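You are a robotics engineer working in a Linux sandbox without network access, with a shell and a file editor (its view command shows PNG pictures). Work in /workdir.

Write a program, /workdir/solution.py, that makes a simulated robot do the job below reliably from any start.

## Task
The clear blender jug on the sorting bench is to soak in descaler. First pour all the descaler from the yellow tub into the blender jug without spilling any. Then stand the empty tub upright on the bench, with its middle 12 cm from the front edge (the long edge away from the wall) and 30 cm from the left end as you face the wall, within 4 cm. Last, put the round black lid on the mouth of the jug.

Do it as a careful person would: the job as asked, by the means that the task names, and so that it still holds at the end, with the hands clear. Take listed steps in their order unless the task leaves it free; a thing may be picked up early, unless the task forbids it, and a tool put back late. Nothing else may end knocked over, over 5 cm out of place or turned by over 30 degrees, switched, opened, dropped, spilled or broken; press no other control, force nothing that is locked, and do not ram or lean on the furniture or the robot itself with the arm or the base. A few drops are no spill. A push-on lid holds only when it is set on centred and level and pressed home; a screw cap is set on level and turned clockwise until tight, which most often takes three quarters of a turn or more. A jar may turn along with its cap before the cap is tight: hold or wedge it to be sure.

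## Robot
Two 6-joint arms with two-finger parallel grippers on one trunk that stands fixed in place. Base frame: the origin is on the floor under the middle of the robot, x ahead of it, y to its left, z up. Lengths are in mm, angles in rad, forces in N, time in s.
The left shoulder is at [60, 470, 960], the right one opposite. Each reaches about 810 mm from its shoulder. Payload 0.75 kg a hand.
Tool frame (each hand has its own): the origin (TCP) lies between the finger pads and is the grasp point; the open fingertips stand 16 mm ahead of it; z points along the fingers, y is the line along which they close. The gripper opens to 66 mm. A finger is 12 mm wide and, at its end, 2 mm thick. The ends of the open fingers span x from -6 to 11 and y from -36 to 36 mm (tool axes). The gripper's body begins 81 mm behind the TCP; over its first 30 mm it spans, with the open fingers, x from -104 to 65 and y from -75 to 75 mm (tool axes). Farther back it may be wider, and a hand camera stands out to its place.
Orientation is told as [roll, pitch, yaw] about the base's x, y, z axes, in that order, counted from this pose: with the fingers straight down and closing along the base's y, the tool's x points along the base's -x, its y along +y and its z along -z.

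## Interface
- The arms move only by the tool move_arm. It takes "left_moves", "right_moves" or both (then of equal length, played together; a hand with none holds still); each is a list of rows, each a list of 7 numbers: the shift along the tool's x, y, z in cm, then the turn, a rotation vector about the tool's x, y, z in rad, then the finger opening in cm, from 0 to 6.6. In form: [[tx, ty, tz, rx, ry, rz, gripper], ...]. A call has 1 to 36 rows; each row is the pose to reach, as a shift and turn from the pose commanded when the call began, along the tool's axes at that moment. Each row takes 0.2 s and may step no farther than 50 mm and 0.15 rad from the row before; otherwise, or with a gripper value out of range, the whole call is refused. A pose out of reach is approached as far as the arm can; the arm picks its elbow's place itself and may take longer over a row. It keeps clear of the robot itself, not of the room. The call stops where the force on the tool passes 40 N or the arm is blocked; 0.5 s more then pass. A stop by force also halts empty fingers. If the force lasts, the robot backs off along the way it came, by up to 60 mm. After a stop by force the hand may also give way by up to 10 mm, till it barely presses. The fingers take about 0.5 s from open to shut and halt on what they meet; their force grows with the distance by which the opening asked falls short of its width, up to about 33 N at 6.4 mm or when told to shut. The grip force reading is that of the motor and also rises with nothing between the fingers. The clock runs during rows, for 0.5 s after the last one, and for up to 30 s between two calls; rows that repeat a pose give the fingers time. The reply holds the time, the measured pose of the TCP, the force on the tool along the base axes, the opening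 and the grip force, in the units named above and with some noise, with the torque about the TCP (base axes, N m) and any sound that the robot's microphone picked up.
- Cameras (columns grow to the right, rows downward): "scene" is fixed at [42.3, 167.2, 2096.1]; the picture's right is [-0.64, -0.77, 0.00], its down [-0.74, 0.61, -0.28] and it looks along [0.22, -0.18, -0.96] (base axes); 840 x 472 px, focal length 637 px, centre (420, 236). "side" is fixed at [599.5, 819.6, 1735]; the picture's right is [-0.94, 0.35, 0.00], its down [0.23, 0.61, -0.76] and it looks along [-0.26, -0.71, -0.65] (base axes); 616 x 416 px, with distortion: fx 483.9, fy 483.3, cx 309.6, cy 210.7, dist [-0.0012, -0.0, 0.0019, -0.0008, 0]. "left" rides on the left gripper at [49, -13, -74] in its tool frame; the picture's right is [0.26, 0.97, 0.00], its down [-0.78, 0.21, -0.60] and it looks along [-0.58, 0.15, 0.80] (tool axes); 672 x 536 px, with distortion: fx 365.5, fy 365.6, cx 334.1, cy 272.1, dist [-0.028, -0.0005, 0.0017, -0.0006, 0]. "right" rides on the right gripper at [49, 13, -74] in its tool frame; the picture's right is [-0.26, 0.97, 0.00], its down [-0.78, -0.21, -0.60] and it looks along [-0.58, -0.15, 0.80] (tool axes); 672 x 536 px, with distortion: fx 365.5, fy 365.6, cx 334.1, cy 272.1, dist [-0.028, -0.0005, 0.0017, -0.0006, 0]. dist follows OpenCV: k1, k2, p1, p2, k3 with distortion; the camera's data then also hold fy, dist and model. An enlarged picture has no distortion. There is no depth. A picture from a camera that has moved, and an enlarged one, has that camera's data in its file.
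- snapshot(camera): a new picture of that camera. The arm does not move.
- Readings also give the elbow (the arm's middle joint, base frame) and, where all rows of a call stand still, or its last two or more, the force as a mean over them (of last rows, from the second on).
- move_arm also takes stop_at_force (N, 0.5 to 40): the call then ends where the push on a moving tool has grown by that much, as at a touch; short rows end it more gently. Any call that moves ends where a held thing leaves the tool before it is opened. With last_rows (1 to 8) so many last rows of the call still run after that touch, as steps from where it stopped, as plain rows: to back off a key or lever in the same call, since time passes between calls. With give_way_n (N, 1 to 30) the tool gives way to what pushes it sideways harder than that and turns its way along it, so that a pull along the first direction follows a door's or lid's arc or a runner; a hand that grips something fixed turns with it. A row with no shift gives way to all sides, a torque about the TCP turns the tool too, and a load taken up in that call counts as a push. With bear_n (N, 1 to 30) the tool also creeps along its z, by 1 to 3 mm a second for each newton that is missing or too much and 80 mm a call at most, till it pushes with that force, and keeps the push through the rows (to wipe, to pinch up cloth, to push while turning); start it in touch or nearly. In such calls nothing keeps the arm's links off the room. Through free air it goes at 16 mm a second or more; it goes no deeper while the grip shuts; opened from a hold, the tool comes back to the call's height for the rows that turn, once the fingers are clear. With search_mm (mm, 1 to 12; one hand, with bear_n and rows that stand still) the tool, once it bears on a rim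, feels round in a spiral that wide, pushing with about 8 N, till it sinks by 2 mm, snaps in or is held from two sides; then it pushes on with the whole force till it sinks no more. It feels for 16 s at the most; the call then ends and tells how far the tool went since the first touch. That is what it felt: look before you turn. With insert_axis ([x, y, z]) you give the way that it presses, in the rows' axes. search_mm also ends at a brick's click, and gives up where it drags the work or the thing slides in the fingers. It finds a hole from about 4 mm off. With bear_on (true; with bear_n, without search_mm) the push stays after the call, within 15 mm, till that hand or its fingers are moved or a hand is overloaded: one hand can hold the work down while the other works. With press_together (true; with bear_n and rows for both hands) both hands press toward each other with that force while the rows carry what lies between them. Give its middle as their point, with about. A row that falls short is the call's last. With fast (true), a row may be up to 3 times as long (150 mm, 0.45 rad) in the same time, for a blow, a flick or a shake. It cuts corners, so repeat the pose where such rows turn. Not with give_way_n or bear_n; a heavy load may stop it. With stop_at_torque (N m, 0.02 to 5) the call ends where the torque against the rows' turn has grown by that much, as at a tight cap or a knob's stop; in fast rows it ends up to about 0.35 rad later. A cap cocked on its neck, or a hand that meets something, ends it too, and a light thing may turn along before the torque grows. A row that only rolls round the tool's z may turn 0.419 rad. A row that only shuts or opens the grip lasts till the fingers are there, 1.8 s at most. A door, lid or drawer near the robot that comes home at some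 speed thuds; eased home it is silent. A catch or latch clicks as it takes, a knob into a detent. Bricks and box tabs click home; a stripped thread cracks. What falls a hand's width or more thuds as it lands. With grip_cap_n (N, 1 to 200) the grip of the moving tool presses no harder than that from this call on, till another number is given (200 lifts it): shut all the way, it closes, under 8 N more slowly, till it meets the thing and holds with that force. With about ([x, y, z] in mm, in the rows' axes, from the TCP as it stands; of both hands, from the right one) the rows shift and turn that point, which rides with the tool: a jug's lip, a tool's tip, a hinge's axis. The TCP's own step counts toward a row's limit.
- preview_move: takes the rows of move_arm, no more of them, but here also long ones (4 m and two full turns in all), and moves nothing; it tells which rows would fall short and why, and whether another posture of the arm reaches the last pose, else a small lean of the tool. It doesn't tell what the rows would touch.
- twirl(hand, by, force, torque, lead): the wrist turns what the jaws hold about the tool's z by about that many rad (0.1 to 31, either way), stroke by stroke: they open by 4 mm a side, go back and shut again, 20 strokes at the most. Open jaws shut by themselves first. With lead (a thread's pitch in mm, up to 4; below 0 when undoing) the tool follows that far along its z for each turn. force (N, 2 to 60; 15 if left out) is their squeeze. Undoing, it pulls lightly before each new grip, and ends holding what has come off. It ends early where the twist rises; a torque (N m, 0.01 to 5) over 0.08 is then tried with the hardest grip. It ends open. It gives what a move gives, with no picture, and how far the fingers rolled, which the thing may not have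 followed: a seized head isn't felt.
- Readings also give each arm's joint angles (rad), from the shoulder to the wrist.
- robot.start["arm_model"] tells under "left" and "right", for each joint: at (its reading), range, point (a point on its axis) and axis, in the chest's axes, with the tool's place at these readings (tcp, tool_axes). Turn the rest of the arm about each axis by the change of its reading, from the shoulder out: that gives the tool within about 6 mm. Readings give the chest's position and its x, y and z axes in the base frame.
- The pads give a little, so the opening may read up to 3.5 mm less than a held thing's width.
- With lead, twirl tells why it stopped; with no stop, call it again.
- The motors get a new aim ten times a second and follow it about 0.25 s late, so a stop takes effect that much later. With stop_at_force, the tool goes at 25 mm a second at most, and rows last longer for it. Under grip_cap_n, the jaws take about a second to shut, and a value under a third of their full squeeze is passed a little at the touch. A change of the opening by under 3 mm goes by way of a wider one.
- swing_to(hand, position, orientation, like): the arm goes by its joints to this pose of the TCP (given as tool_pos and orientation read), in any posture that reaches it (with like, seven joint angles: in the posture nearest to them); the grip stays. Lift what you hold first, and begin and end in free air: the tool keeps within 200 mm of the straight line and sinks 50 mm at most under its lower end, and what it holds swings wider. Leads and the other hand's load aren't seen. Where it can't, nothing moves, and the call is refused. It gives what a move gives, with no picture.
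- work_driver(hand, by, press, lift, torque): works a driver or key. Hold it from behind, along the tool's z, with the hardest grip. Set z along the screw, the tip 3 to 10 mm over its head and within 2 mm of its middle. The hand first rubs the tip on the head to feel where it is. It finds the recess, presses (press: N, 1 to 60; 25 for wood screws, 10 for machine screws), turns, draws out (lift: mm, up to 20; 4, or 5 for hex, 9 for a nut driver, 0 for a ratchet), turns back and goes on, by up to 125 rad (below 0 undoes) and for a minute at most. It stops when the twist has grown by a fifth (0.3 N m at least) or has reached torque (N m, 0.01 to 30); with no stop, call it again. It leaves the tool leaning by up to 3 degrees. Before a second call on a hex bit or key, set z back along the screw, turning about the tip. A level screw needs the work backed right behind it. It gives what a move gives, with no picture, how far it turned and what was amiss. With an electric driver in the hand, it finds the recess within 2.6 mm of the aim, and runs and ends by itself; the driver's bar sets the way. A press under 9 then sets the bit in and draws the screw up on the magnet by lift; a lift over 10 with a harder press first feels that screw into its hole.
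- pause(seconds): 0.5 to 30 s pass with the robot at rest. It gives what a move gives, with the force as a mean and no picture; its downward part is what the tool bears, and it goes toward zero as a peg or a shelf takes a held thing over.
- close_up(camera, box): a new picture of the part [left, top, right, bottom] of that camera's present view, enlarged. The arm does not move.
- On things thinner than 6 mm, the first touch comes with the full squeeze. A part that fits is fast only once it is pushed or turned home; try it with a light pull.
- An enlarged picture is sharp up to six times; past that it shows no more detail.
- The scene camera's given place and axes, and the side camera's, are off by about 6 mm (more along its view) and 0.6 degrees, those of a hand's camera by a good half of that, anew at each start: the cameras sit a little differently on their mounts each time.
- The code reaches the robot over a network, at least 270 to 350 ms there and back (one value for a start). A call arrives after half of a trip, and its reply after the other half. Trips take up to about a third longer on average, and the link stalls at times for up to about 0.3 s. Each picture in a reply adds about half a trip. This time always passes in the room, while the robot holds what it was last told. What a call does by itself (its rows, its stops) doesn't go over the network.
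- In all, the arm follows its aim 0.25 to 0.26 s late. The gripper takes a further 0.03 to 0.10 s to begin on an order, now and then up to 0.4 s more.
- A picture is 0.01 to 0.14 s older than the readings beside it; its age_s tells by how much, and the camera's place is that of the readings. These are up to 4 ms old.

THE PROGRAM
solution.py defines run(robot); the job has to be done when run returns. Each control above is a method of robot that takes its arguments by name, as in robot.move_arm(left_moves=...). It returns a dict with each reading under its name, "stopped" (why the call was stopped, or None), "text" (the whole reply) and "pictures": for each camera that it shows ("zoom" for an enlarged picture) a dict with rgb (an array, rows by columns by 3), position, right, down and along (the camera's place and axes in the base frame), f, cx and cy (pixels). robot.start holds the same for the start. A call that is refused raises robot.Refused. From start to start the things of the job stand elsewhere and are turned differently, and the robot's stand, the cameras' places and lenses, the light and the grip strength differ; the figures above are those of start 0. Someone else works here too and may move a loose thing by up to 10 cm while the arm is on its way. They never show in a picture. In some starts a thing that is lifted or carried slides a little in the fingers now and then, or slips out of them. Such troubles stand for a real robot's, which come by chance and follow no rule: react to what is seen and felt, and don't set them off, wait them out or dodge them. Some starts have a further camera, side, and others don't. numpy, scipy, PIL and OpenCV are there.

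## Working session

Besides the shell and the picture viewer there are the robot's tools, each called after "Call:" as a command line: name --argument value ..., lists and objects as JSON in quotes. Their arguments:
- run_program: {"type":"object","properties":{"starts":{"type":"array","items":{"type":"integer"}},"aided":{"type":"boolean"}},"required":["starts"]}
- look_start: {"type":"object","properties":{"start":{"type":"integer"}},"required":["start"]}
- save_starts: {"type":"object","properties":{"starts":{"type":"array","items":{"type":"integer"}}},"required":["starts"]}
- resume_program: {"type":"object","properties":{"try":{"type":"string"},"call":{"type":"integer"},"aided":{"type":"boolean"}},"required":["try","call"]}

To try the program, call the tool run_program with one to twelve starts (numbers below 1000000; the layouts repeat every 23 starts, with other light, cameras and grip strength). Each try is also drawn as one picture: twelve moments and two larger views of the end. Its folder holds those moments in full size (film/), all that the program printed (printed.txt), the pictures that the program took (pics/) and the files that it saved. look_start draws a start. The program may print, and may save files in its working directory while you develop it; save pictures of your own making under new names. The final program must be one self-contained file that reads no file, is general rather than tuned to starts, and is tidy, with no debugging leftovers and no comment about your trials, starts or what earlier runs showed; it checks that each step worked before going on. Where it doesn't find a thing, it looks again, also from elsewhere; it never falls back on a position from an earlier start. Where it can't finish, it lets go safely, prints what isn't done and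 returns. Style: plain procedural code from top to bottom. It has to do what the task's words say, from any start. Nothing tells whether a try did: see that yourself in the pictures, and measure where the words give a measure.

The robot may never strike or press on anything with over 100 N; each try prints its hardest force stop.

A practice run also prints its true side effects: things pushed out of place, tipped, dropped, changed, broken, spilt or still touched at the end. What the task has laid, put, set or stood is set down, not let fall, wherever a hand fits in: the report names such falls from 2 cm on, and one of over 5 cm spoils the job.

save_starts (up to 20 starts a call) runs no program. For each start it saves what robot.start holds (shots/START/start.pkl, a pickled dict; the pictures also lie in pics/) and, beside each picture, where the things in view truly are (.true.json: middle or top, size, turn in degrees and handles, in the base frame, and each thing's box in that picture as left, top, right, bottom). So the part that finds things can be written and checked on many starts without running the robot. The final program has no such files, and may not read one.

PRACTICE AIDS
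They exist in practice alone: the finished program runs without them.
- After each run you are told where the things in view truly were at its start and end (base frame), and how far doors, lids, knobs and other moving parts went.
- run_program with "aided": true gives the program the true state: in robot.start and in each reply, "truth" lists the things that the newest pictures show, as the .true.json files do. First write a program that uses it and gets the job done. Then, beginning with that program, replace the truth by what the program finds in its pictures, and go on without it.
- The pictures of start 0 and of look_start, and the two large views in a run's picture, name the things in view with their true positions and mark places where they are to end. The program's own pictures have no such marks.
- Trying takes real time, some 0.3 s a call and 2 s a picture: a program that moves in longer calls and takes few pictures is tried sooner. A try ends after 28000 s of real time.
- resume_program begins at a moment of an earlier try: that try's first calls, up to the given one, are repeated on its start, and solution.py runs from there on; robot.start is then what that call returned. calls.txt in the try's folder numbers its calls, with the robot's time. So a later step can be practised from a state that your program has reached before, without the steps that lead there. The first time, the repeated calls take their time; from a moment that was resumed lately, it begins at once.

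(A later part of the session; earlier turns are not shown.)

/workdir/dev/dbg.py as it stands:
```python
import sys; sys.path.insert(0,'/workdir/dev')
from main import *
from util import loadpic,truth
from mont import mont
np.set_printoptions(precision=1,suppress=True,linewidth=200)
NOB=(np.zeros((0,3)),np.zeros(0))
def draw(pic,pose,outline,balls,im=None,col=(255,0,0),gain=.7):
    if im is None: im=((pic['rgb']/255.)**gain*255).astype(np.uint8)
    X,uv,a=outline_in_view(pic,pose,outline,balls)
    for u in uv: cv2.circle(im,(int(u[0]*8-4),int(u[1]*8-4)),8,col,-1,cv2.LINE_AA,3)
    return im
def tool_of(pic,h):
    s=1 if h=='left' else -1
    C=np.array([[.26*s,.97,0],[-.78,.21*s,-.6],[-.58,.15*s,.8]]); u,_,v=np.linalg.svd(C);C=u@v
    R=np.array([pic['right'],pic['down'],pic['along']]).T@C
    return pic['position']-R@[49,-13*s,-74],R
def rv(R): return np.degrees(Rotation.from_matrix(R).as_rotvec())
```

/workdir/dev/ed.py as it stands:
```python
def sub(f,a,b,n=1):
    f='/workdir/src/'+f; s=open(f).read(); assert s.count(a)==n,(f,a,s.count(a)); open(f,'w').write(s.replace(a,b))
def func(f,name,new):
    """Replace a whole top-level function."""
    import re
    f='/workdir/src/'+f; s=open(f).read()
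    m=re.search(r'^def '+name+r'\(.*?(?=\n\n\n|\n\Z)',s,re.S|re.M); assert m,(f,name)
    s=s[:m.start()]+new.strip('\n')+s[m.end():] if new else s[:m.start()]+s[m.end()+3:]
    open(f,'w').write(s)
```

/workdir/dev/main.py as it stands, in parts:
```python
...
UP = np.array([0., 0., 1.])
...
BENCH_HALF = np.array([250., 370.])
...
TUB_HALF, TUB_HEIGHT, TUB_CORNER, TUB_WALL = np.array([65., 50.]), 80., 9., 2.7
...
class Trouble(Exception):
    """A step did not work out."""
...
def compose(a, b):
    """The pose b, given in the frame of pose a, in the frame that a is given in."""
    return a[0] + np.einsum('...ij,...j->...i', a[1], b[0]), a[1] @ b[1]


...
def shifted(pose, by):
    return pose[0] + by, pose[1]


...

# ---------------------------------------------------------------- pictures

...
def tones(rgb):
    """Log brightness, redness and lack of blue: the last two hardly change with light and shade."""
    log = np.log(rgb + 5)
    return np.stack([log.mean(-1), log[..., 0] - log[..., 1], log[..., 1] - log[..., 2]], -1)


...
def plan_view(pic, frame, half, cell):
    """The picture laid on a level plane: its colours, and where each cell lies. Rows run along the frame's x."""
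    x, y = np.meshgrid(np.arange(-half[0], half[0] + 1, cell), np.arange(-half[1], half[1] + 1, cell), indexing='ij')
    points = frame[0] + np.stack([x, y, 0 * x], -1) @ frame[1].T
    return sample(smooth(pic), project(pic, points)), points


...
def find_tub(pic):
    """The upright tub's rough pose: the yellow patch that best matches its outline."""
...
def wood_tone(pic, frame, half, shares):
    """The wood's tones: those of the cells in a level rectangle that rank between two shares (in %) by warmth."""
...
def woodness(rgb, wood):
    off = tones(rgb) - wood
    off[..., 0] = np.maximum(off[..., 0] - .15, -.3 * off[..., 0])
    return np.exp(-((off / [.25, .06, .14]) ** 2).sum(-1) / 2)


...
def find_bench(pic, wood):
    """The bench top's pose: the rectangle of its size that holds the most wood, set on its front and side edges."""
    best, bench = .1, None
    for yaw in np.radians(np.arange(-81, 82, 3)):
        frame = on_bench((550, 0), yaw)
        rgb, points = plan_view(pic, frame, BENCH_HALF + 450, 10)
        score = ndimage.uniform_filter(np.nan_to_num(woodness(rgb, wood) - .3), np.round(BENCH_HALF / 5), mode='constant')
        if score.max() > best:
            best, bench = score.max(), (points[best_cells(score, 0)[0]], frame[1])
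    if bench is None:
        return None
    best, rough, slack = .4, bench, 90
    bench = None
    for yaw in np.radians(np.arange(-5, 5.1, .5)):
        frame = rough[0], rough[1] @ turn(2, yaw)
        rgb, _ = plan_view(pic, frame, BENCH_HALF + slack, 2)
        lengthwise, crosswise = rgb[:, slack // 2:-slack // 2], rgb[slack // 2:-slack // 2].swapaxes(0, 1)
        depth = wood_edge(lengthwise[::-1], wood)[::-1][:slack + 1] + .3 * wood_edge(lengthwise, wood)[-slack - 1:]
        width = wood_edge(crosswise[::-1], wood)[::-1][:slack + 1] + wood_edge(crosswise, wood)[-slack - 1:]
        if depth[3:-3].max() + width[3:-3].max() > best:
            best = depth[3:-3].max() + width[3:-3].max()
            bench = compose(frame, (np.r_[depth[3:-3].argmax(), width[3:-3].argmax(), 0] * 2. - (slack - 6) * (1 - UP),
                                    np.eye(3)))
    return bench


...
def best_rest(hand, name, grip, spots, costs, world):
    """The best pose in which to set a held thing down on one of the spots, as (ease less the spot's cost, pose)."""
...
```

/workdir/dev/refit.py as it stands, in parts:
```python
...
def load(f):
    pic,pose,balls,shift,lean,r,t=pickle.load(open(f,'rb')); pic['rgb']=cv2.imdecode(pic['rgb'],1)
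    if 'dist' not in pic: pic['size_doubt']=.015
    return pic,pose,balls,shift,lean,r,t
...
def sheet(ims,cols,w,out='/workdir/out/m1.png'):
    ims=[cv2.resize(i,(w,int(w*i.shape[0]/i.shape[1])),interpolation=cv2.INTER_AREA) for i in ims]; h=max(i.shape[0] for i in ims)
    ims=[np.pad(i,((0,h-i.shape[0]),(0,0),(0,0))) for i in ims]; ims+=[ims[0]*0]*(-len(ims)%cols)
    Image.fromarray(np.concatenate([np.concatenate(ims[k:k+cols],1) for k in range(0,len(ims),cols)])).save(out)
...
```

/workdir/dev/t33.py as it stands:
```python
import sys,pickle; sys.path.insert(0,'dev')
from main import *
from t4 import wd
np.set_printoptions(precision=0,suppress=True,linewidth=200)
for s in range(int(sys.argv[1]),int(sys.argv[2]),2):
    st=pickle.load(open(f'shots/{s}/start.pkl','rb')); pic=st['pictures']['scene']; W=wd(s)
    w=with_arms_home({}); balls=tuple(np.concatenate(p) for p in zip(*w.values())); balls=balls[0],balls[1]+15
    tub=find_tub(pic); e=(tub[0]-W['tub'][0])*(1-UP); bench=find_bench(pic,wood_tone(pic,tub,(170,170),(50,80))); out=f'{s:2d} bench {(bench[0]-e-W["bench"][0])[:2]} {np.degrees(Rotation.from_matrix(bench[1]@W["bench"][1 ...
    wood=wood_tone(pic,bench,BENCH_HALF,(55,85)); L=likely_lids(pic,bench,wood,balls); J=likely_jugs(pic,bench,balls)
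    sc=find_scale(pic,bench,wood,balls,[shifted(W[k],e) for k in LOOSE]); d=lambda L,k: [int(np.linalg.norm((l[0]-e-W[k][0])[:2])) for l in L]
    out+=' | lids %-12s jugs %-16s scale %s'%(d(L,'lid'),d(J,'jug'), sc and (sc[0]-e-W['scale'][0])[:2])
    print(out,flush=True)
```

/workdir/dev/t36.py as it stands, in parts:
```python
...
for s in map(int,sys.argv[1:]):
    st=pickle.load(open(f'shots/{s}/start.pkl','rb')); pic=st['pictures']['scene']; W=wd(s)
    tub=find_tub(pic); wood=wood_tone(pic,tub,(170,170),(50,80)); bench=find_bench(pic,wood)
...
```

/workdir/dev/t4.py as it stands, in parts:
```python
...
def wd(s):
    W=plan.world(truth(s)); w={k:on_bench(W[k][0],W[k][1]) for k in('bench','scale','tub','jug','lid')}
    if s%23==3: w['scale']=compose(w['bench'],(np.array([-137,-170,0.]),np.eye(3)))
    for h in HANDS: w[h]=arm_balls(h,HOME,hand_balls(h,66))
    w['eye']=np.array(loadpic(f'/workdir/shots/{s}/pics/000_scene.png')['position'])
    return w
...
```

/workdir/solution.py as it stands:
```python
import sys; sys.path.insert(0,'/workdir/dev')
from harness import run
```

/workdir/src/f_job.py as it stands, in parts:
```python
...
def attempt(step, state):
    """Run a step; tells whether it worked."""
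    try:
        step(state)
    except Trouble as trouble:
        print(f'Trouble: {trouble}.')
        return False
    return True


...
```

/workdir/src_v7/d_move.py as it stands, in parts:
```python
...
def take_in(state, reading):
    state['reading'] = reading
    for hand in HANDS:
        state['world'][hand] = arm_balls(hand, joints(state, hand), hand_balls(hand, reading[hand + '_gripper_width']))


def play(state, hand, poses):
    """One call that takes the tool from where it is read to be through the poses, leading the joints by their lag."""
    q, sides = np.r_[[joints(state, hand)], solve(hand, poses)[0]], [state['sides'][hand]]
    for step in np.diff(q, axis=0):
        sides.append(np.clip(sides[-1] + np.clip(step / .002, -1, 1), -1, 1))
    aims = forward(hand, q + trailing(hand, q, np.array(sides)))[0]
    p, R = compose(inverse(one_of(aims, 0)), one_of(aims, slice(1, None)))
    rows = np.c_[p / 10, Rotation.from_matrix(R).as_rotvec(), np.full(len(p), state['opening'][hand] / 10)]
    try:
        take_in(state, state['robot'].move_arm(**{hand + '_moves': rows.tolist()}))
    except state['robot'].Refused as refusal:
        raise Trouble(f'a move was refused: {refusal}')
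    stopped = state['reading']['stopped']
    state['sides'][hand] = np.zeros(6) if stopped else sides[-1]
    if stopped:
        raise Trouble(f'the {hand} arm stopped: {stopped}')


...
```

Call:
save_starts --starts '[80,81,82,83,84,85,86,87,88,89,90,91,92,93,94,95,96,97,98,99]'

```text
shots/80: start.pkl, pics/000_scene.true.json, pics/000_right.true.json, pics/000_left.true.json, pics/000_side.true.json
shots/81: start.pkl, pics/000_scene.true.json, pics/000_right.true.json, pics/000_left.true.json, pics/000_side.true.json
shots/82: start.pkl, pics/000_scene.true.json, pics/000_right.true.json, pics/000_left.true.json, pics/000_side.true.json
shots/83: start.pkl, pics/000_scene.true.json, pics/000_right.true.json, pics/000_left.true.json, pics/000_side.true.json
shots/84: start.pkl, pics/000_scene.true.json, pics/000_right.true.json, pics/000_left.true.json, pics/000_side.true.json
shots/85: start.pkl, pics/000_scene.true.json, pics/000_right.true.json, pics/000_left.true.json, pics/000_side.true.json
shots/86: start.pkl, pics/000_scene.true.json, pics/000_right.true.json, pics/000_left.true.json, pics/000_side.true.json
shots/87: start.pkl, pics/000_scene.true.json, pics/000_right.true.json, pics/000_left.true.json, pics/000_side.true.json
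shots/88: start.pkl, pics/000_scene.true.json, pics/000_right.true.json, pics/000_left.true.json, pics/000_side.true.json
shots/89: start.pkl, pics/000_scene.true.json, pics/000_right.true.json, pics/000_left.true.json, pics/000_side.true.json
shots/90: start.pkl, pics/000_scene.true.json, pics/000_right.true.json, pics/000_left.true.json, pics/000_side.true.json
shots/91: start.pkl, pics/000_scene.true.json, pics/000_right.true.json, pics/000_left.true.json, pics/000_side.true.json
shots/92: start.pkl, pics/000_scene.true.json, pics/000_right.true.json, pics/000_left.true.json, pics/000_side.true.json
shots/93: start.pkl, pics/000_scene.true.json, pics/000_right.true.json, pics/000_left.true.json, pics/000_side.true.json
shots/94: start.pkl, pics/000_scene.true.json, pics/000_right.true.json, pics/000_left.true.json, pics/000_side.true.json
shots/95: start.pkl, pics/000_scene.true.json, pics/000_right.true.json, pics/000_left.true.json, pics/000_side.true.json
shots/96: start.pkl, pics/000_scene.true.json, pics/000_right.true.json, pics/000_left.true.json, pics/000_side.true.json
shots/97: start.pkl, pics/000_scene.true.json, pics/000_right.true.json, pics/000_left.true.json, pics/000_side.true.json
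shots/98: start.pkl, pics/000_scene.true.json, pics/000_right.true.json, pics/000_left.true.json, pics/000_side.true.json
shots/99: start.pkl, pics/000_scene.true.json, pics/000_right.true.json, pics/000_left.true.json, pics/000_side.true.json
```

```bash
cd /workdir; cat > dev/t37.py <<'E'
import sys,pickle; sys.path.insert(0,'dev')
from main import *
from t4 import wd
def edge(rgb,wood,band):
    rgb = ndimage.uniform_filter1d(np.nan_to_num(rgb), 15, axis=1)
    tone = tones(rgb); w=woodness(rgb, wood)
    change = np.linalg.norm((np.roll(tone, -1, 0) - np.roll(tone, 1, 0)) * [1, 3, 3], axis=-1)
    return (change / (change + .08) * np.min([np.roll(w, k, 0) for k in band],0) * np.roll(rgb[..., 0] > 0, -2, 0)).mean(1)
R={}
for s in range(100):
    st=pickle.load(open(f'shots/{s}/start.pkl','rb')); pic=st['pictures']['scene']; W=wd(s); slack=90
    rgb,_=plan_view(pic,W['bench'],BENCH_HALF+slack,2); lw,cw=rgb[:, slack // 2:-slack // 2], rgb[slack // 2:-slack // 2].swapaxes(0, 1)
    for wn,wood in (('tub',wood_tone(pic,W['tub'],(170,170),(50,80))),('bench',wood_tone(pic,W['bench'],BENCH_HALF,(55,85)))):
      for band in ((3,),(3,6,10),(3,6,10,15,20)):
        f,b=edge(lw[::-1],wood,band)[::-1][:slack+1],edge(lw,wood,band)[-slack-1:]
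        l=edge(cw[::-1],wood,band)[::-1][:slack+1]+edge(cw,wood,band)[-slack-1:]
        for k,v in (('b0',f),('b.3',f+.3*b),('side',l)):
            off=np.abs(np.arange(91)-45); near=v[off<=11]; i=34+near.argmax(); far=v[3:-3][np.abs(np.arange(91)-i)[3:-3]>6].max()
            R.setdefault((k,wn,band),[]).append(far/near.max())
for k,v in sorted(R.items()): print(k,np.round(np.percentile(v,[50,90,100]),2).tolist(),np.argsort(v)[-4:],np.round(np.sort(v)[-4:],2).tolist())
E
python3 dev/t37.py
```

```text
('b.3', 'bench', (3,)) [0.45, 0.86, 1.36] [45 73 46 14] [1.12, 1.15, 1.2, 1.36]
('b.3', 'bench', (3, 6, 10)) [0.39, 0.62, 0.81] [45 73 17 32] [0.71, 0.73, 0.76, 0.81]
('b.3', 'bench', (3, 6, 10, 15, 20)) [0.37, 0.69, 0.86] [97 81 38 15] [0.78, 0.79, 0.83, 0.86]
('b.3', 'tub', (3,)) [0.44, 0.8, 1.2] [73 45 46 14] [0.97, 1.03, 1.05, 1.2]
('b.3', 'tub', (3, 6, 10)) [0.38, 0.6, 0.84] [17 49 32 29] [0.68, 0.69, 0.73, 0.84]
('b.3', 'tub', (3, 6, 10, 15, 20)) [0.37, 0.7, 0.85] [38  3 15 49] [0.78, 0.78, 0.79, 0.85]
('b0', 'bench', (3,)) [0.47, 0.83, 1.66] [11 46 57 80] [1.04, 1.16, 1.48, 1.66]
('b0', 'bench', (3, 6, 10)) [0.45, 0.59, 0.96] [86 76 32 17] [0.76, 0.77, 0.94, 0.96]
('b0', 'bench', (3, 6, 10, 15, 20)) [0.44, 0.59, 1.12] [76 17 15 97] [0.79, 0.86, 1.06, 1.12]
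('b0', 'tub', (3,)) [0.45, 0.7, 1.36] [46 11 57 80] [0.97, 1.01, 1.15, 1.36]
('b0', 'tub', (3, 6, 10)) [0.43, 0.56, 0.83] [76 86 32 17] [0.68, 0.77, 0.78, 0.83]
('b0', 'tub', (3, 6, 10, 15, 20)) [0.43, 0.54, 0.99] [17 38 15 97] [0.77, 0.9, 0.96, 0.99]
('side', 'bench', (3,)) [0.29, 0.49, 0.77] [40  8 20 56] [0.58, 0.6, 0.67, 0.77]
('side', 'bench', (3, 6, 10)) [0.3, 0.52, 0.76] [10 20 51 56] [0.65, 0.66, 0.71, 0.76]
('side', 'bench', (3, 6, 10, 15, 20)) [0.33, 0.51, 0.95] [20  3 43 56] [0.73, 0.76, 0.76, 0.95]
('side', 'tub', (3,)) [0.29, 0.48, 0.7] [40 18 20 56] [0.57, 0.58, 0.63, 0.7]
('side', 'tub', (3, 6, 10)) [0.29, 0.5, 0.69] [18 10 20 56] [0.57, 0.61, 0.61, 0.69]
('side', 'tub', (3, 6, 10, 15, 20)) [0.33, 0.53, 0.88] [89 20 43 56] [0.65, 0.69, 0.74, 0.88]
```

```bash
cd /workdir; cat > dev/t38.py <<'E'
import sys,pickle; sys.path.insert(0,'dev')
from refit import *
from t4 import wd
exec(open('dev/t37.py').read().split('R={}')[0])
ims=[]
for s in map(int,sys.argv[1:]):
    st=pickle.load(open(f'shots/{s}/start.pkl','rb')); pic=st['pictures']['scene']; W=wd(s); slack=90
    rgb,_=plan_view(pic,W['bench'],BENCH_HALF+slack,2); lw=rgb[:, slack // 2:-slack // 2]; wood=wood_tone(pic,W['tub'],(170,170),(50,80)); band=(3,6,10)
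    f,b=edge(lw[::-1],wood,band)[::-1],edge(lw,wood,band)
    im=np.clip(np.nan_to_num(rgb)*1.4,0,255).astype(np.uint8); im=np.pad(im,((0,0),(0,60),(0,0)))
    for i in range(91):
        im[i,461:461+int(f[i]*100)]=(255,255,0); im[250+i,461:461+int(b[250+i]*100)]=(0,255,255)
    ims.append(im[::-1,::-1].copy()); cv2.putText(ims[-1],str(s),(5,170),0,.6,(0,255,0),2)
sheet(ims,3,560)
E
python3 dev/t38.py 29 32 49 17 15 73 46 80 56
```

```text
(no output)
```

View /workdir/out/m1.png

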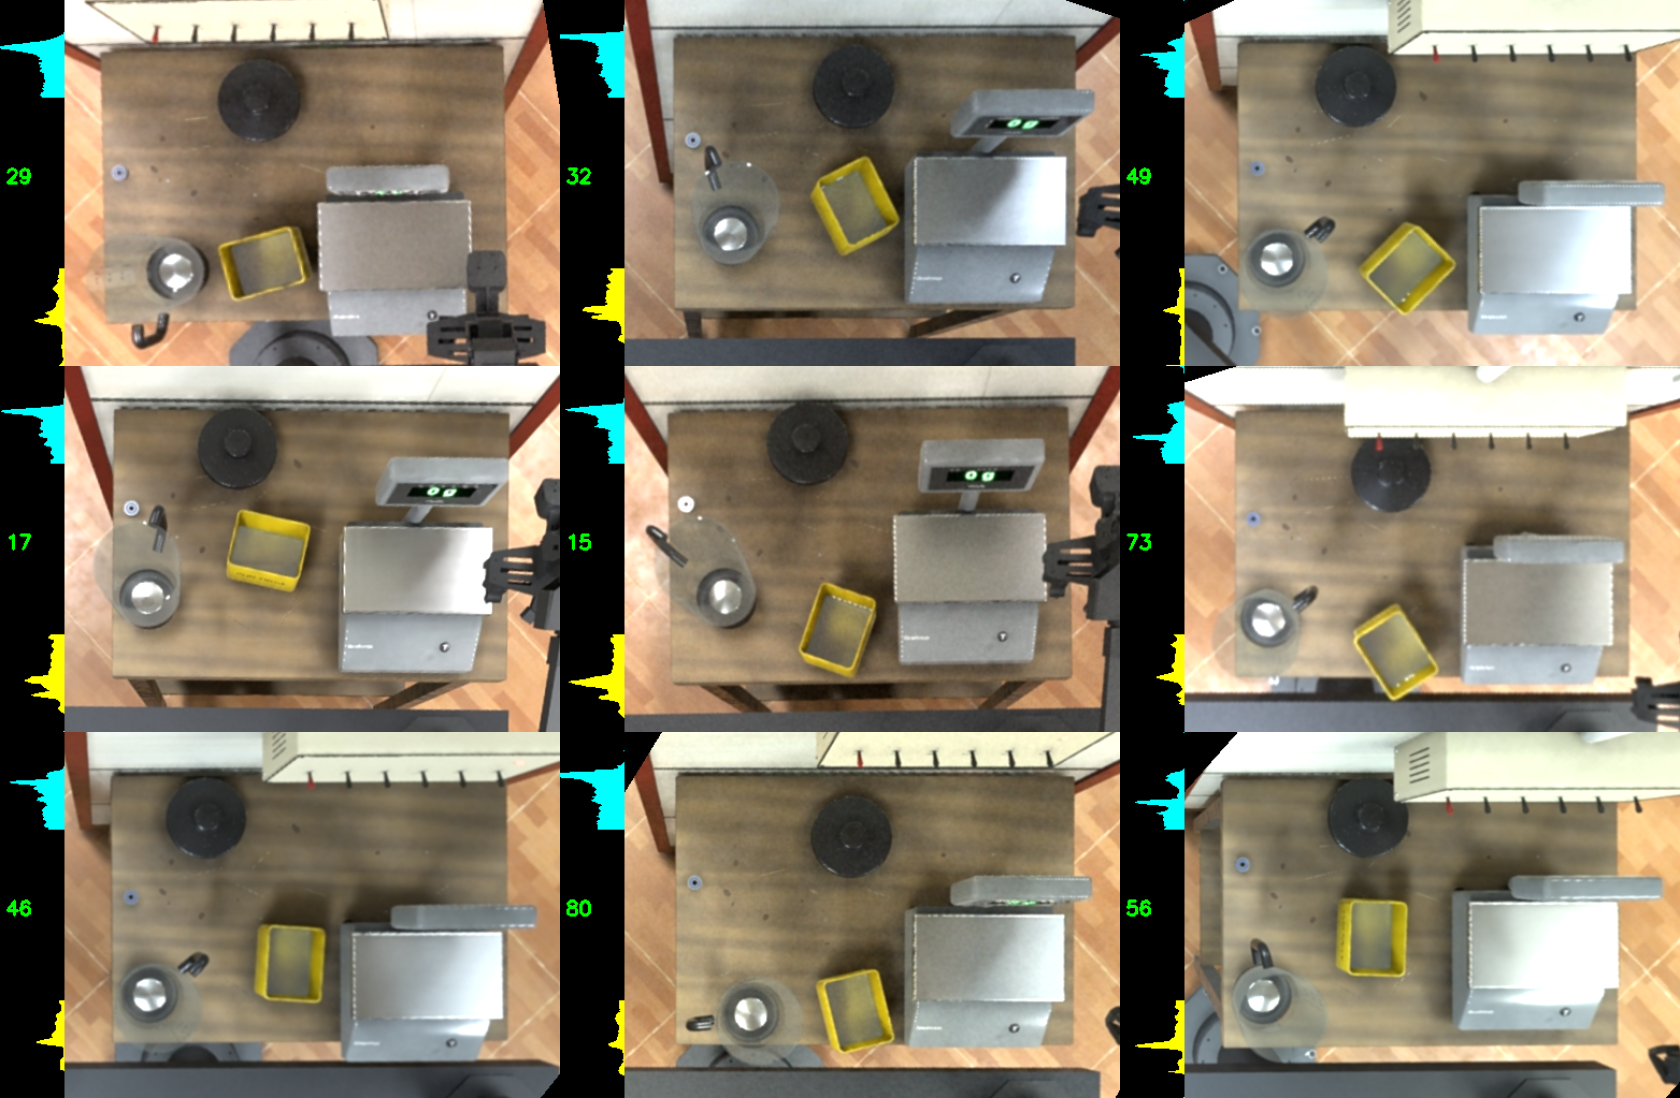

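```bash
cd /workdir; cat > dev/t37.py <<'E'
import sys,pickle; sys.path.insert(0,'dev')
from main import *
from t4 import wd
def edge(rgb,wood,band,c,p):
    rgb = ndimage.uniform_filter1d(np.nan_to_num(rgb), 15, axis=1)
    tone = tones(rgb); w=woodness(rgb, wood)
    change = np.linalg.norm((np.roll(tone, -1, 0) - np.roll(tone, 1, 0)) * [1, 3, 3], axis=-1)**p
    return (change / (change + c**p) * np.min([np.roll(w, k, 0) for k in band],0) * np.roll(rgb[..., 0] > 0, -2, 0)).mean(1)
R={}
for s in range(100):
    st=pickle.load(open(f'shots/{s}/start.pkl','rb')); pic=st['pictures']['scene']; W=wd(s); slack=90
    try: e=pickle.load(open(f'/tmp/e{s}','rb'))
    except: e=(find_tub(pic)[0]-W['tub'][0])*(1-UP); pickle.dump(e,open(f'/tmp/e{s}','wb'))
    rgb,_=plan_view(pic,shifted(W['bench'],e),BENCH_HALF+slack,2); lw,cw=rgb[:, slack // 2:-slack // 2], rgb[slack // 2:-slack // 2].swapaxes(0, 1)
    wood=wood_tone(pic,W['tub'],(170,170),(50,80))
    for band,c,p in (((3,6,10),.08,1),((3,6,10),.1,2),((3,6,10),.15,2),((3,6,10),.07,2),((3,5,8,12),.1,2),((3,5,7,9,11,13),.1,2)):
        f,b=edge(lw[::-1],wood,band,c,p)[::-1][:slack+1],edge(lw,wood,band,c,p)[-slack-1:]
        l=edge(cw[::-1],wood,band,c,p)[::-1][:slack+1]+edge(cw,wood,band,c,p)[-slack-1:]
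        for k,v in (('b.15',f+.15*b),('b.3',f+.3*b),('side',l)):
            off=np.abs(np.arange(91)-45); near=v[off<=7]; i=38+near.argmax(); far=v[3:-3][np.abs(np.arange(91)-i)[3:-3]>6].max()
            R.setdefault((k,band,c,p),[]).append((far/near.max(),near.max()))
for k,v in sorted(R.items()): m=np.array(v)[:,1]; v=np.array(v)[:,0]; print(k,np.round(np.percentile(v,[50,90,100]),2).tolist(),np.argsort(v)[-4:],np.round(np.sort(v)[-4:],2).tolist(),'least %.2f'%m.min())
E
python3 dev/t37.py
```

```text
('b.15', (3, 5, 7, 9, 11, 13), 0.1, 2) [0.22, 0.42, 0.72] [79 32 17 76] [0.59, 0.62, 0.7, 0.72] least 0.23
('b.15', (3, 5, 8, 12), 0.1, 2) [0.23, 0.44, 0.72] [79 32 17 76] [0.59, 0.67, 0.71, 0.72] least 0.24
('b.15', (3, 6, 10), 0.07, 2) [0.3, 0.45, 0.71] [76 29 17 32] [0.61, 0.63, 0.71, 0.71] least 0.28
('b.15', (3, 6, 10), 0.08, 1) [0.38, 0.5, 0.78] [76 29 17 32] [0.64, 0.73, 0.74, 0.78] least 0.23
('b.15', (3, 6, 10), 0.1, 2) [0.24, 0.44, 0.72] [79 76 17 32] [0.59, 0.62, 0.69, 0.72] least 0.26
('b.15', (3, 6, 10), 0.15, 2) [0.21, 0.44, 0.75] [45 76 17 32] [0.51, 0.64, 0.69, 0.75] least 0.21
('b.3', (3, 5, 7, 9, 11, 13), 0.1, 2) [0.23, 0.54, 0.63] [17 69 76 29] [0.61, 0.61, 0.63, 0.63] least 0.26
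('b.3', (3, 5, 8, 12), 0.1, 2) [0.23, 0.53, 0.64] [69 17 76 29] [0.61, 0.62, 0.64, 0.64] least 0.27
('b.3', (3, 6, 10), 0.07, 2) [0.29, 0.53, 0.65] [45 17 32 29] [0.6, 0.63, 0.64, 0.65] least 0.32
('b.3', (3, 6, 10), 0.08, 1) [0.38, 0.6, 0.8] [49 17 32 29] [0.67, 0.68, 0.73, 0.8] least 0.26
('b.3', (3, 6, 10), 0.1, 2) [0.24, 0.53, 0.66] [69 45 32 29] [0.61, 0.64, 0.64, 0.66] least 0.29
('b.3', (3, 6, 10), 0.15, 2) [0.2, 0.54, 0.72] [14 69 32 45] [0.65, 0.66, 0.69, 0.72] least 0.23
('side', (3, 5, 7, 9, 11, 13), 0.1, 2) [0.17, 0.33, 0.63] [21 20 96 56] [0.51, 0.53, 0.55, 0.63] least 0.38
('side', (3, 5, 8, 12), 0.1, 2) [0.17, 0.34, 0.61] [20 96 10 56] [0.52, 0.54, 0.56, 0.61] least 0.39
('side', (3, 6, 10), 0.07, 2) [0.19, 0.38, 0.59] [96 20 56 10] [0.52, 0.54, 0.58, 0.59] least 0.46
('side', (3, 6, 10), 0.08, 1) [0.29, 0.48, 0.63] [40 20 10 56] [0.55, 0.6, 0.62, 0.63] least 0.39
('side', (3, 6, 10), 0.1, 2) [0.16, 0.34, 0.6] [96 20 10 56] [0.52, 0.52, 0.59, 0.6] least 0.41
('side', (3, 6, 10), 0.15, 2) [0.14, 0.29, 0.63] [20 96 10 56] [0.51, 0.52, 0.59, 0.63] least 0.34
```

```bash
cd /workdir/dev; python3 - <<'E'
from ed import *
func('b_see.py','wood_edge','''
def wood_edge(rgb, wood):
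    """For each row, the share of its cells where a broad band of wood in the rows before it ends."""
    rgb = ndimage.uniform_filter1d(np.nan_to_num(rgb), 15, axis=1)
    tone, wooden = tones(rgb), woodness(rgb, wood)
    change = (((np.roll(tone, -1, 0) - np.roll(tone, 1, 0)) * [1, 3, 3]) ** 2).sum(-1)
    band = np.min([np.roll(wooden, rows, 0) for rows in (3, 5, 8, 12)], 0)
    return (change / (change + .01) * band * np.roll(rgb[..., 0] > 0, -2, 0)).mean(1)
''')
E
cd ..; python3 dev/build.py; python3 dev/t33.py 0 100 > /tmp/a0 2>&1 & python3 dev/t33.py 1 100 > /tmp/a1 2>&1; wait; sort -n /tmp/a0 /tmp/a1 | cut -c1-100
```

```text
 0 bench [-4.  4.] 0.5 | lids [5]          jugs [5]              scale [-6.  2.]
 1 bench [-5.  1.] 0.5 | lids [9]          jugs [6]              scale [-3. -2.]
 2 bench [-2.  2.] 0.5 | lids [8]          jugs [3, 424]         scale [-3. -3.]
 3 bench [-3.  4.] 0.0 | lids [6]          jugs [3]              scale [-5. -4.]
 4 bench [-1.  6.] 0.5 | lids [6]          jugs [7, 589]         scale [-1.  1.]
 5 bench [-5.  2.] 0.0 | lids [7]          jugs [6]              scale [ 0. -2.]
 6 bench [-3.  3.] 0.0 | lids [4]          jugs [5]              scale [-1. -1.]
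 7 bench [-1.  7.] 0.0 | lids [8]          jugs [2, 564]         scale [-3.  3.]
 8 bench [-0.  4.] 0.0 | lids [7]          jugs [6]              scale [-1. -0.]
 9 bench [-2. -1.] 0.5 | lids [7]          jugs [3]              scale [-5. -0.]
10 bench [-4.  3.] 0.5 | lids [2]          jugs [4, 577]         scale [-8. -0.]
11 bench [-7. 11.] 0.5 | lids [13]         jugs [11]             scale [-3.  6.]
12 bench [-0.  5.] 0.0 | lids [9]          jugs [7]              scale [3. 1.]
13 bench [-1.  4.] 0.0 | lids [8]          jugs [7]              scale [ 2. -3.]
14 bench [-2. -3.] 0.5 | lids [5]          jugs [5]              scale [ 2. -1.]
15 bench [-9. -0.] 1.0 | lids [3, 306]     jugs [2]              scale [1. 1.]
16 bench [0. 6.] 0.0 | lids [7, 204]     jugs [1]              scale [-6.  2.]
17 bench [-2.  4.] 0.5 | lids [2, 370]     jugs [2, 607]         scale [-5.  1.]
18 bench [-3. -6.] 0.5 | lids [7]          jugs [7]              scale [-7. -3.]
19 bench [-4. -4.] 1.0 | lids [6]          jugs [1, 359]         scale [-4. -0.]
20 bench [-4.  3.] 0.5 | lids [4]          jugs [4]              scale [-7. -1.]
21 bench [-0.  6.] 1.0 | lids [8]          jugs [6, 602]         scale [-1.  1.]
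22 bench [-4.  5.] 0.5 | lids [3]          jugs [7]              scale [-3.  2.]
23 bench [-1.  8.] 0.5 | lids [7]          jugs [4]              scale [-10.   5.]
24 bench [1. 9.] 1.0 | lids [2]          jugs [5, 557]         scale [-4.  7.]
25 bench [-1.  3.] 0.0 | lids [7]          jugs [6]              scale [-4. -1.]
26 bench [-5.  1.] 0.5 | lids [3]          jugs [1]              scale [-14. -11.]
27 bench [-4. -1.] 1.0 | lids [7]          jugs [3]              scale [-9.  3.]
28 bench [-4.  3.] 0.5 | lids [6]          jugs [3]              scale [-3. -1.]
29 bench [ 2. -4.] 1.0 | lids [0]          jugs [10, 498]        scale [  2. -11.]
30 bench [-0.  4.] 0.5 | lids [7]          jugs [8]              scale [-7.  5.]
31 bench [2. 1.] 0.5 | lids [6]          jugs [2]              scale [2. 2.]
32 bench [-5.  2.] 0.0 | lids [2]          jugs [10]             scale [-3. -2.]
33 bench [-2.  2.] 0.0 | lids [5]          jugs [4]              scale [-5. -2.]
34 bench [-2.  4.] 0.5 | lids [5]          jugs [5]              scale [-5. -1.]
35 bench [ 1. -2.] 0.5 | lids [4]          jugs [6]              scale [-4.  1.]
36 bench [-2.  1.] 0.0 | lids [10]         jugs [3]              scale [-5.  0.]
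37 bench [-6.  1.] 0.5 | lids [10]         jugs [2]              scale [-9.  3.]
38 bench [-5.  6.] 0.0 | lids [4]          jugs [3]              scale [-4.  2.]
39 bench [-3.  4.] 0.0 | lids [5]          jugs [3]              scale [-3.  6.]
40 bench [-1.  4.] 0.5 | lids [6]          jugs [6]              scale [-5.  1.]
41 bench [-4.  1.] 0.0 | lids [7]          jugs [2, 402]         scale [-6. -3.]
42 bench [2. 2.] 0.0 | lids [3]          jugs [6]              scale [ 4. -2.]
43 bench [-3.  3.] 0.5 | lids [3]          jugs [4]              scale [-6.  6.]
44 bench [ 0. -4.] 0.0 | lids [6]          jugs [8, 599]         scale [-4. -2.]
45 bench [2. 7.] 1.0 | lids [11]         jugs [8]              scale [1. 1.]
46 bench [2. 6.] 0.5 | lids [6]          jugs [4]              scale [3. 7.]
47 bench [-1.  2.] 0.5 | lids [4]          jugs [5]              scale [1. 5.]
48 bench [-0. -0.] 0.5 | lids [5]          jugs [4, 432]         scale [1. 3.]
49 bench [-2.  3.] 0.0 | lids [8]          jugs [8]              scale [-5. -4.]
50 bench [0. 3.] 0.5 | lids [3]          jugs [7]              scale [-3. -0.]
51 bench [-0.  4.] 1.0 | lids [4]          jugs [7]              scale [ 1. -4.]
52 bench [-4.  4.] 1.0 | lids [10]         jugs [4]              scale [1. 4.]
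53 bench [-2.  1.] 0.5 | lids [8]          jugs [5, 444]         scale [1. 4.]
54 bench [3. 4.] 0.0 | lids [12]         jugs [3]              scale [8. 6.]
55 bench [-1.  4.] 0.5 | lids [10]         jugs [6]              scale [ 3. -1.]
56 bench [4. 6.] 1.0 | lids [4]          jugs [5]              scale [4. 3.]
57 bench [5. 2.] 0.5 | lids [2]          jugs [2, 425]         scale [ 2. -3.]
58 bench [-6.  2.] 0.0 | lids [7]          jugs [3]              scale [-3. -2.]
59 bench [-3.  2.] 0.5 | lids [7]          jugs [3]              scale [-7.  1.]
60 bench [-1. -2.] 1.0 | lids [4]          jugs [2, 414]         scale [-5.  2.]
61 bench [-5.  4.] 0.0 | lids [5]          jugs [4]              scale [-4. -0.]
62 bench [1. 4.] 0.0 | lids [6, 130, 253] jugs [4, 252]         scale [1. 0.]
63 bench [-3.  1.] 0.0 | lids [9]          jugs [1]              scale [-5. -3.]
64 bench [-2. -1.] 0.0 | lids [6]          jugs [3]              scale [-4.  1.]
65 bench [-5.  5.] 0.5 | lids [12]         jugs [7]              scale [-2. -0.]
66 bench [-3.  5.] 0.0 | lids [3]          jugs [10]             scale [-4.  1.]
67 bench [4. 2.] 0.5 | lids [4]          jugs [4]              scale [2. 3.]
68 bench [-9.  4.] 0.0 | lids [8, 403]     jugs [5]              scale [-7.  0.]
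69 bench [2. 4.] 0.0 | lids [6]          jugs [5]              scale [ 1. -0.]
70 bench [-1.  1.] 0.5 | lids [9]          jugs [4]              scale [-5.  4.]
71 bench [-1.  0.] 0.0 | lids [8]          jugs [3]              scale [-4. -4.]
72 bench [-1. -1.] 0.5 | lids [7]          jugs [4, 444]         scale [-9. -5.]
73 bench [7. 3.] 0.5 | lids [1]          jugs [4]              scale [3. 0.]
74 bench [-4.  2.] 0.5 | lids [5]          jugs [6]              scale [-3. -2.]
75 bench [3. 5.] 0.0 | lids [12]         jugs [5]              scale [-1.  7.]
76 bench [-3.  5.] 0.0 | lids [6]          jugs [7]              scale [1. 1.]
77 bench [2. 3.] 0.0 | lids [11]         jugs [3]              scale [1. 5.]
78 bench [-2.  1.] 0.5 | lids [6]          jugs [7]              scale [-5.  3.]
79 bench [-4.  1.] 0.0 | lids [2]          jugs [3]              scale [-7. -3.]
80 bench [-0.  3.] 0.0 | lids [2]          jugs [9]              scale [-4. -1.]
81 bench [2. 4.] 0.0 | lids [7]          jugs [5]              scale [5. 0.]
82 bench [-3. -1.] 0.5 | lids [13]         jugs [2, 568]         scale [-5.  4.]
83 bench [2. 0.] 0.5 | lids [1]          jugs [2]              scale [-0.  3.]
84 bench [2. 2.] 0.5 | lids [0]          jugs [5]              scale [ 2. -1.]
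85 bench [-1. -3.] 0.5 | lids [5, 228]     jugs [4, 388]         scale [ 1. -1.]
86 bench [-6.  4.] 0.5 | lids [1]          jugs [7, 582]         scale [-4.  1.]
87 bench [-8.  4.] 0.0 | lids [10, 343]    jugs [5]              scale [-4. -0.]
88 bench [-1. -3.] 0.5 | lids [4]          jugs [5, 446]         scale [ 3. -1.]
89 bench [-0.  3.] 1.0 | lids [4]          jugs [4]              scale [ 2. -3.]
90 bench [1. 6.] 0.5 | lids [4]          jugs [4]              scale [-2.  7.]
91 bench [-2.  2.] 0.5 | lids [4]          jugs [1]              scale [-4.  3.]
92 bench [-2.  2.] 0.5 | lids [2]          jugs [6]              scale [1. 5.]
93 bench [-5.  5.] 0.0 | lids [7]          jugs [7]              scale [-1.  1.]
94 bench [-3.  1.] 0.0 | lids [7]          jugs [1, 568, 394]    scale [-6. -3.]
95 bench [-2.  2.] 0.0 | lids [3]          jugs [3, 418]         scale [ -8. -10.]
96 bench [-3.  7.] 0.0 | lids [6]          jugs [2, 587]         scale [-5.  3.]
97 bench [-6.  5.] 0.0 | lids [8]          jugs [6, 576]         scale [-1.  1.]
98 bench [2. 3.] 0.0 | lids [5]          jugs [5]              scale [-2. -1.]
99 bench [-1. -1.] 0.5 | lids [6]          jugs [3]              scale [-4.  1.]
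```

```bash
cd /workdir/dev; python3 - <<'E'
from ed import *
sub('d_move.py','''    try:
        take_in(state, state['robot'].move_arm(**{hand + '_moves': rows.tolist()}))
    except state['robot'].Refused as refusal:
        raise Trouble(f'a move was refused: {refusal}')
''','''    take_in(state, state['robot'].move_arm(**{hand + '_moves': rows.tolist()}))
''')
sub('f_job.py',"except Trouble as trouble:","except (Trouble, state['robot'].Refused) as trouble:")
E
cd ..; awk 'length>120{print FILENAME":"FNR": "$0}' src/*.py
```

```text
src/a_geom.py:30: JUG_HANDLE = np.array([[80, 0, 182], [95, 0, 180], [107, 0, 165], [106, 0, 135], [104, 0, 105], [90, 0, 87], [75, 0, 80.]])
src/a_geom.py:45: # The slack that is left as the wrist gets farther from the shoulder: a stretched arm reads its friction as a large force.
src/a_geom.py:47: FINGER_BALLS = np.array([[4.5, 1.5, 11, 5.5], [0, 4, 0, 6], [7, 4, 0, 6], [-3, 7, -14, 8], [8, 7, -14, 8], [-7, 11, -32, 11],
src/a_geom.py:171:     """How far the joints trail their command: friction holds each back by the side it moves to, and a long arm droops."""
src/b_see.py:91:     """The edges of the lid's flange and skirt and, from near by, of its knob, whose foot merges with its mirror image."""
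src/b_see.py:160:     """Evenly spread outline points that the picture can show, in the thing's frame, and their normals in the picture."""
src/b_see.py:292:     labels, count = ndimage.label(cv2.dilate((yellow > max(.25, .55 * np.sort(yellow, None)[-100])).astype(np.uint8), None))
src/b_see.py:340:         score = ndimage.uniform_filter(np.nan_to_num(woodness(rgb, wood) - .3), np.round(BENCH_HALF / 5), mode='constant')
src/b_see.py:403:     poses = [compose(bench, (np.array([x, y, 0.]), np.eye(3))) for x in range(-180, 111, 6) for y in range(-300, 301, 6)]
src/c_plan.py:136:     walls = [((-out, y - TUB_WALL / 2, 0), (out, y + TUB_WALL / 2, TUB_HEIGHT)) for y in np.array([-1, 1]) * (half - TUB_WALL / 2)]
src/c_plan.py:236:             best = max(best, best_rest(hand, 'tub', grip, spots, [off / 32] * len(spots), world), key=lambda rest: rest[0])
src/c_plan.py:278:     """The tub's pose at a tilt; a way to pour is (how far aside of the jug's middle, spout, a heading for each tilt)."""
src/c_plan.py:284:     """Of the tables of joint angles and ease by tilt and heading, the easiest smooth run of headings: (ease, headings)."""
src/c_plan.py:288:                                      np.minimum(np.roll(best, by), rating[k]) - .02 * abs(by), -1) for by in (-1, 0, 1)])
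src/c_plan.py:388:             plans.append(((.7 * min(first, rating) + .15 * (first + rating)) * .8 ** alike ** 2, hand, grip, pose, goal))
src/d_move.py:59:     steps = np.maximum(np.linalg.norm(np.diff(path[0], axis=0), axis=1), 280 * (turns[:-1].inv() * turns[1:]).magnitude())
```

```bash
cd /workdir/dev; python3 - <<'E'
from ed import *
sub('a_geom.py',"[104, 0, 105], [90, 0, 87], [75, 0, 80.]])","[104, 0, 105], [90, 0, 87],\n                       [75, 0, 80.]])")
sub('a_geom.py',"# The slack that is left as the wrist gets farther from the shoulder: a stretched arm reads its friction as a large force.","# The slack left as the wrist gets farther from the shoulder: a stretched arm reads its friction as a large force.")
sub('a_geom.py',"[8, 7, -14, 8], [-7, 11, -32, 11],\n                         [9, 11, -32, 11],","[8, 7, -14, 8],\n                         [-7, 11, -32, 11], [9, 11, -32, 11],")
sub('a_geom.py',"How far the joints trail their command: friction holds each back by the side it moves to, and a long arm droops.","How far the joints trail their command: friction holds each back from the side it moves to; the arm droops.")
sub('b_see.py',"The edges of the lid's flange and skirt and, from near by, of its knob, whose foot merges with its mirror image.","The edges of the lid's flange and skirt and, from near by, of its knob without the foot, which barely shows.")
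sub('b_see.py',"Evenly spread outline points that the picture can show, in the thing's frame, and their normals in the picture.","Evenly spread outline points that the picture can show, in the thing's frame, and their normals in it.")
sub('b_see.py',"    labels, count = ndimage.label(cv2.dilate((yellow > max(.25, .55 * np.sort(yellow, None)[-100])).astype(np.uint8), None))\n","    least = max(.25, .55 * np.sort(yellow, None)[-100])\n    labels, _ = ndimage.label(cv2.dilate((yellow > least).astype(np.uint8), None))\n")
sub('b_see.py',"        score = ndimage.uniform_filter(np.nan_to_num(woodness(rgb, wood) - .3), np.round(BENCH_HALF / 5), mode='constant')\n","        wooden = np.nan_to_num(woodness(rgb, wood) - .3)\n        score = ndimage.uniform_filter(wooden, np.round(BENCH_HALF / 5), mode='constant')\n")
sub('b_see.py',"    poses = [compose(bench, (np.array([x, y, 0.]), np.eye(3))) for x in range(-180, 111, 6) for y in range(-300, 301, 6)]\n","    poses = [shifted(bench, bench[1] @ [x, y, 0]) for x in range(-180, 111, 6) for y in range(-300, 301, 6)]\n")
sub('b_see.py','''            bench = compose(frame, (np.r_[depth[3:-3].argmax(), width[3:-3].argmax(), 0] * 2. - (slack - 6) * (1 - UP),
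                                    np.eye(3)))
''','''            off = 2 * np.array([depth[3:-3].argmax(), width[3:-3].argmax()]) + 6 - slack
            bench = shifted(frame, frame[1][:, :2] @ off)
''')
sub('c_plan.py',"    walls = [((-out, y - TUB_WALL / 2, 0), (out, y + TUB_WALL / 2, TUB_HEIGHT)) for y in np.array([-1, 1]) * (half - TUB_WALL / 2)]\n","    walls = [((-out, y, 0), (out, y + TUB_WALL, TUB_HEIGHT)) for y in (-half, half - TUB_WALL)]\n")
sub('c_plan.py',"            best = max(best, best_rest(hand, 'tub', grip, spots, [off / 32] * len(spots), world), key=lambda rest: rest[0])\n","            rest = best_rest(hand, 'tub', grip, spots, [off / 32] * len(spots), world)\n            best = rest if rest[0] > best[0] else best\n")
sub('c_plan.py',"The tub's pose at a tilt; a way to pour is (how far aside of the jug's middle, spout, a heading for each tilt).","The tub's pose at a tilt. A way to pour is (how far aside of the jug's middle, spout, heading by tilt).")
sub('c_plan.py',"Of the tables of joint angles and ease by tilt and heading, the easiest smooth run of headings: (ease, headings).","From tables of joint angles and ease by tilt and heading, the easiest smooth run, as (ease, headings).")
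sub('c_plan.py',"np.minimum(np.roll(best, by), rating[k]) - .02 * abs(by), -1) for by in (-1, 0, 1)])","np.minimum(np.roll(best, by), rating[k]) - .02 * abs(by), -1)\n                            for by in (-1, 0, 1)])")
sub('c_plan.py',"            plans.append(((.7 * min(first, rating) + .15 * (first + rating)) * .8 ** alike ** 2, hand, grip, pose, goal))\n","            overall = .7 * min(first, rating) + .15 * (first + rating)\n            plans.append((overall * .8 ** alike ** 2, hand, grip, pose, goal))\n")
sub('d_move.py',"    steps = np.maximum(np.linalg.norm(np.diff(path[0], axis=0), axis=1), 280 * (turns[:-1].inv() * turns[1:]).magnitude())\n","    angles = (turns[:-1].inv() * turns[1:]).magnitude()\n    steps = np.maximum(np.linalg.norm(np.diff(path[0], axis=0), axis=1), 280 * angles)\n")
E
cd ..; for f in src/c_plan.py src/d_move.py src/e_look.py src/f_job.py; do head -2 $f | cat -A | cut -c1-40; done; python3 - <<'E'
import glob
for f in ['src/e_look.py','src/f_job.py','src/d_move.py','src/c_plan.py']:
    s=open(f).read()
    if not s.startswith('\n\n'): open(f,'w').write('\n'+s)
E
python3 dev/build.py; awk 'length>120{print FILENAME":"FNR": "$0}' dev/main.py; grep -n -B3 '^# -----' dev/main.py | cut -c1-80 | head -70; python3 dev/t33.py 14 18
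```

```text
$
# --------------------------------------
$
# --------------------------------------
$
# --------------------------------------
$
# --------------------------------------
61-    """A step did not work out."""
62-
63-
64:# ---------------------------------------------------------------- geometry
--
142-    return points, np.cross(unit(np.roll(points, -1, 0) - np.roll(points, 1,
143-
144-
145:# ---------------------------------------------------------------- the arms'
--
200-    return np.concatenate([place(tool, tool_balls[:, :3]), fore, upper], -2)
201-
202-
203:# ---------------------------------------------------------------- pictures
--
260-    return mask > 0
261-
262-
263:# ---------------------------------------------------------------- fitting a
--
459-    return 1 - hidden(eye, points, balls).mean()
460-
461-
462:# ---------------------------------------------------------------- finding t
--
610-
611-
612-
613:# ---------------------------------------------------------------- keeping c
--
729-    return route(hand, first, last, laden_balls(hand, name, grip), world, (n
730-
731-
732:# ---------------------------------------------------------------- choosing 
--
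1008-
1009-
1010-
1011:# ---------------------------------------------------------------- moving
--
1134-    return False
1135-
1136-
1137:# ---------------------------------------------------------------- looking
--
1256-
1257-
1258-
1259:# ---------------------------------------------------------------- picking 
--
1437-    return stayed
1438-
1439-
1440:# ---------------------------------------------------------------- the job
14 bench [-2. -3.] 0.5 | lids [5]          jugs [5]              scale [ 2. -1.]
16 bench [0. 6.] 0.0 | lids [7, 204]     jugs [1]              scale [-6.  2.]
```

```bash
cd /workdir; cat > dev/build.py <<'E'
import glob,re,ast,builtins
s='\n\n\n'.join(open(f).read().strip('\n') for f in sorted(glob.glob('/workdir/src/*.py')))+'\n'
open('/workdir/dev/main.py','w').write(s)
t=ast.parse(s); loads={n.id for n in ast.walk(t) if isinstance(n,ast.Name) and isinstance(n.ctx,ast.Load)}
top=set()
for n in t.body:
    if isinstance(n,(ast.FunctionDef,ast.ClassDef)): top.add(n.name)
    elif isinstance(n,(ast.Import,ast.ImportFrom)): top|={a.asname or a.name for a in n.names}
    elif isinstance(n,ast.Assign): top|={m.id for x in n.targets for m in ast.walk(x) if isinstance(m,ast.Name)}
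if top-loads-{'run'}: print('unused',top-loads-{'run'})
for f in t.body:
    if isinstance(f,ast.FunctionDef):
        st={n.id for n in ast.walk(f) if isinstance(n,ast.Name) and isinstance(n.ctx,ast.Store)}|{n.arg for n in ast.walk(f) if isinstance(n,ast.arg)}|{n.name for n in ast.walk(f) if isinstance(n,(ast.FunctionDef,ast.ExceptHandler)) and n is not f}
        ld={n.id for n in ast.walk(f) if isinstance(n,ast.Name) and isinstance(n.ctx,ast.Load)}
        if st-ld-{'_',None}: print(f.name,'unused',st-ld-{'_',None})
        if ld-st-top-set(dir(builtins)): print(f.name,'UNDEFINED',ld-st-top-set(dir(builtins)))
        if st&top: print(f.name,'shadows',st&top)
for i,l in enumerate(s.split('\n')):
    if len(l)>120: print('long',i+1,l[:60])
E
python3 dev/build.py; cp solution.py dev/stub.py; cp dev/main.py solution.py; wc -l solution.py; python3 -c "import solution"
```

```text
prism_outline shadows {'lower'}
cone_outline unused {'eye'}
route shadows {'attempt'}
1630 solution.py
```

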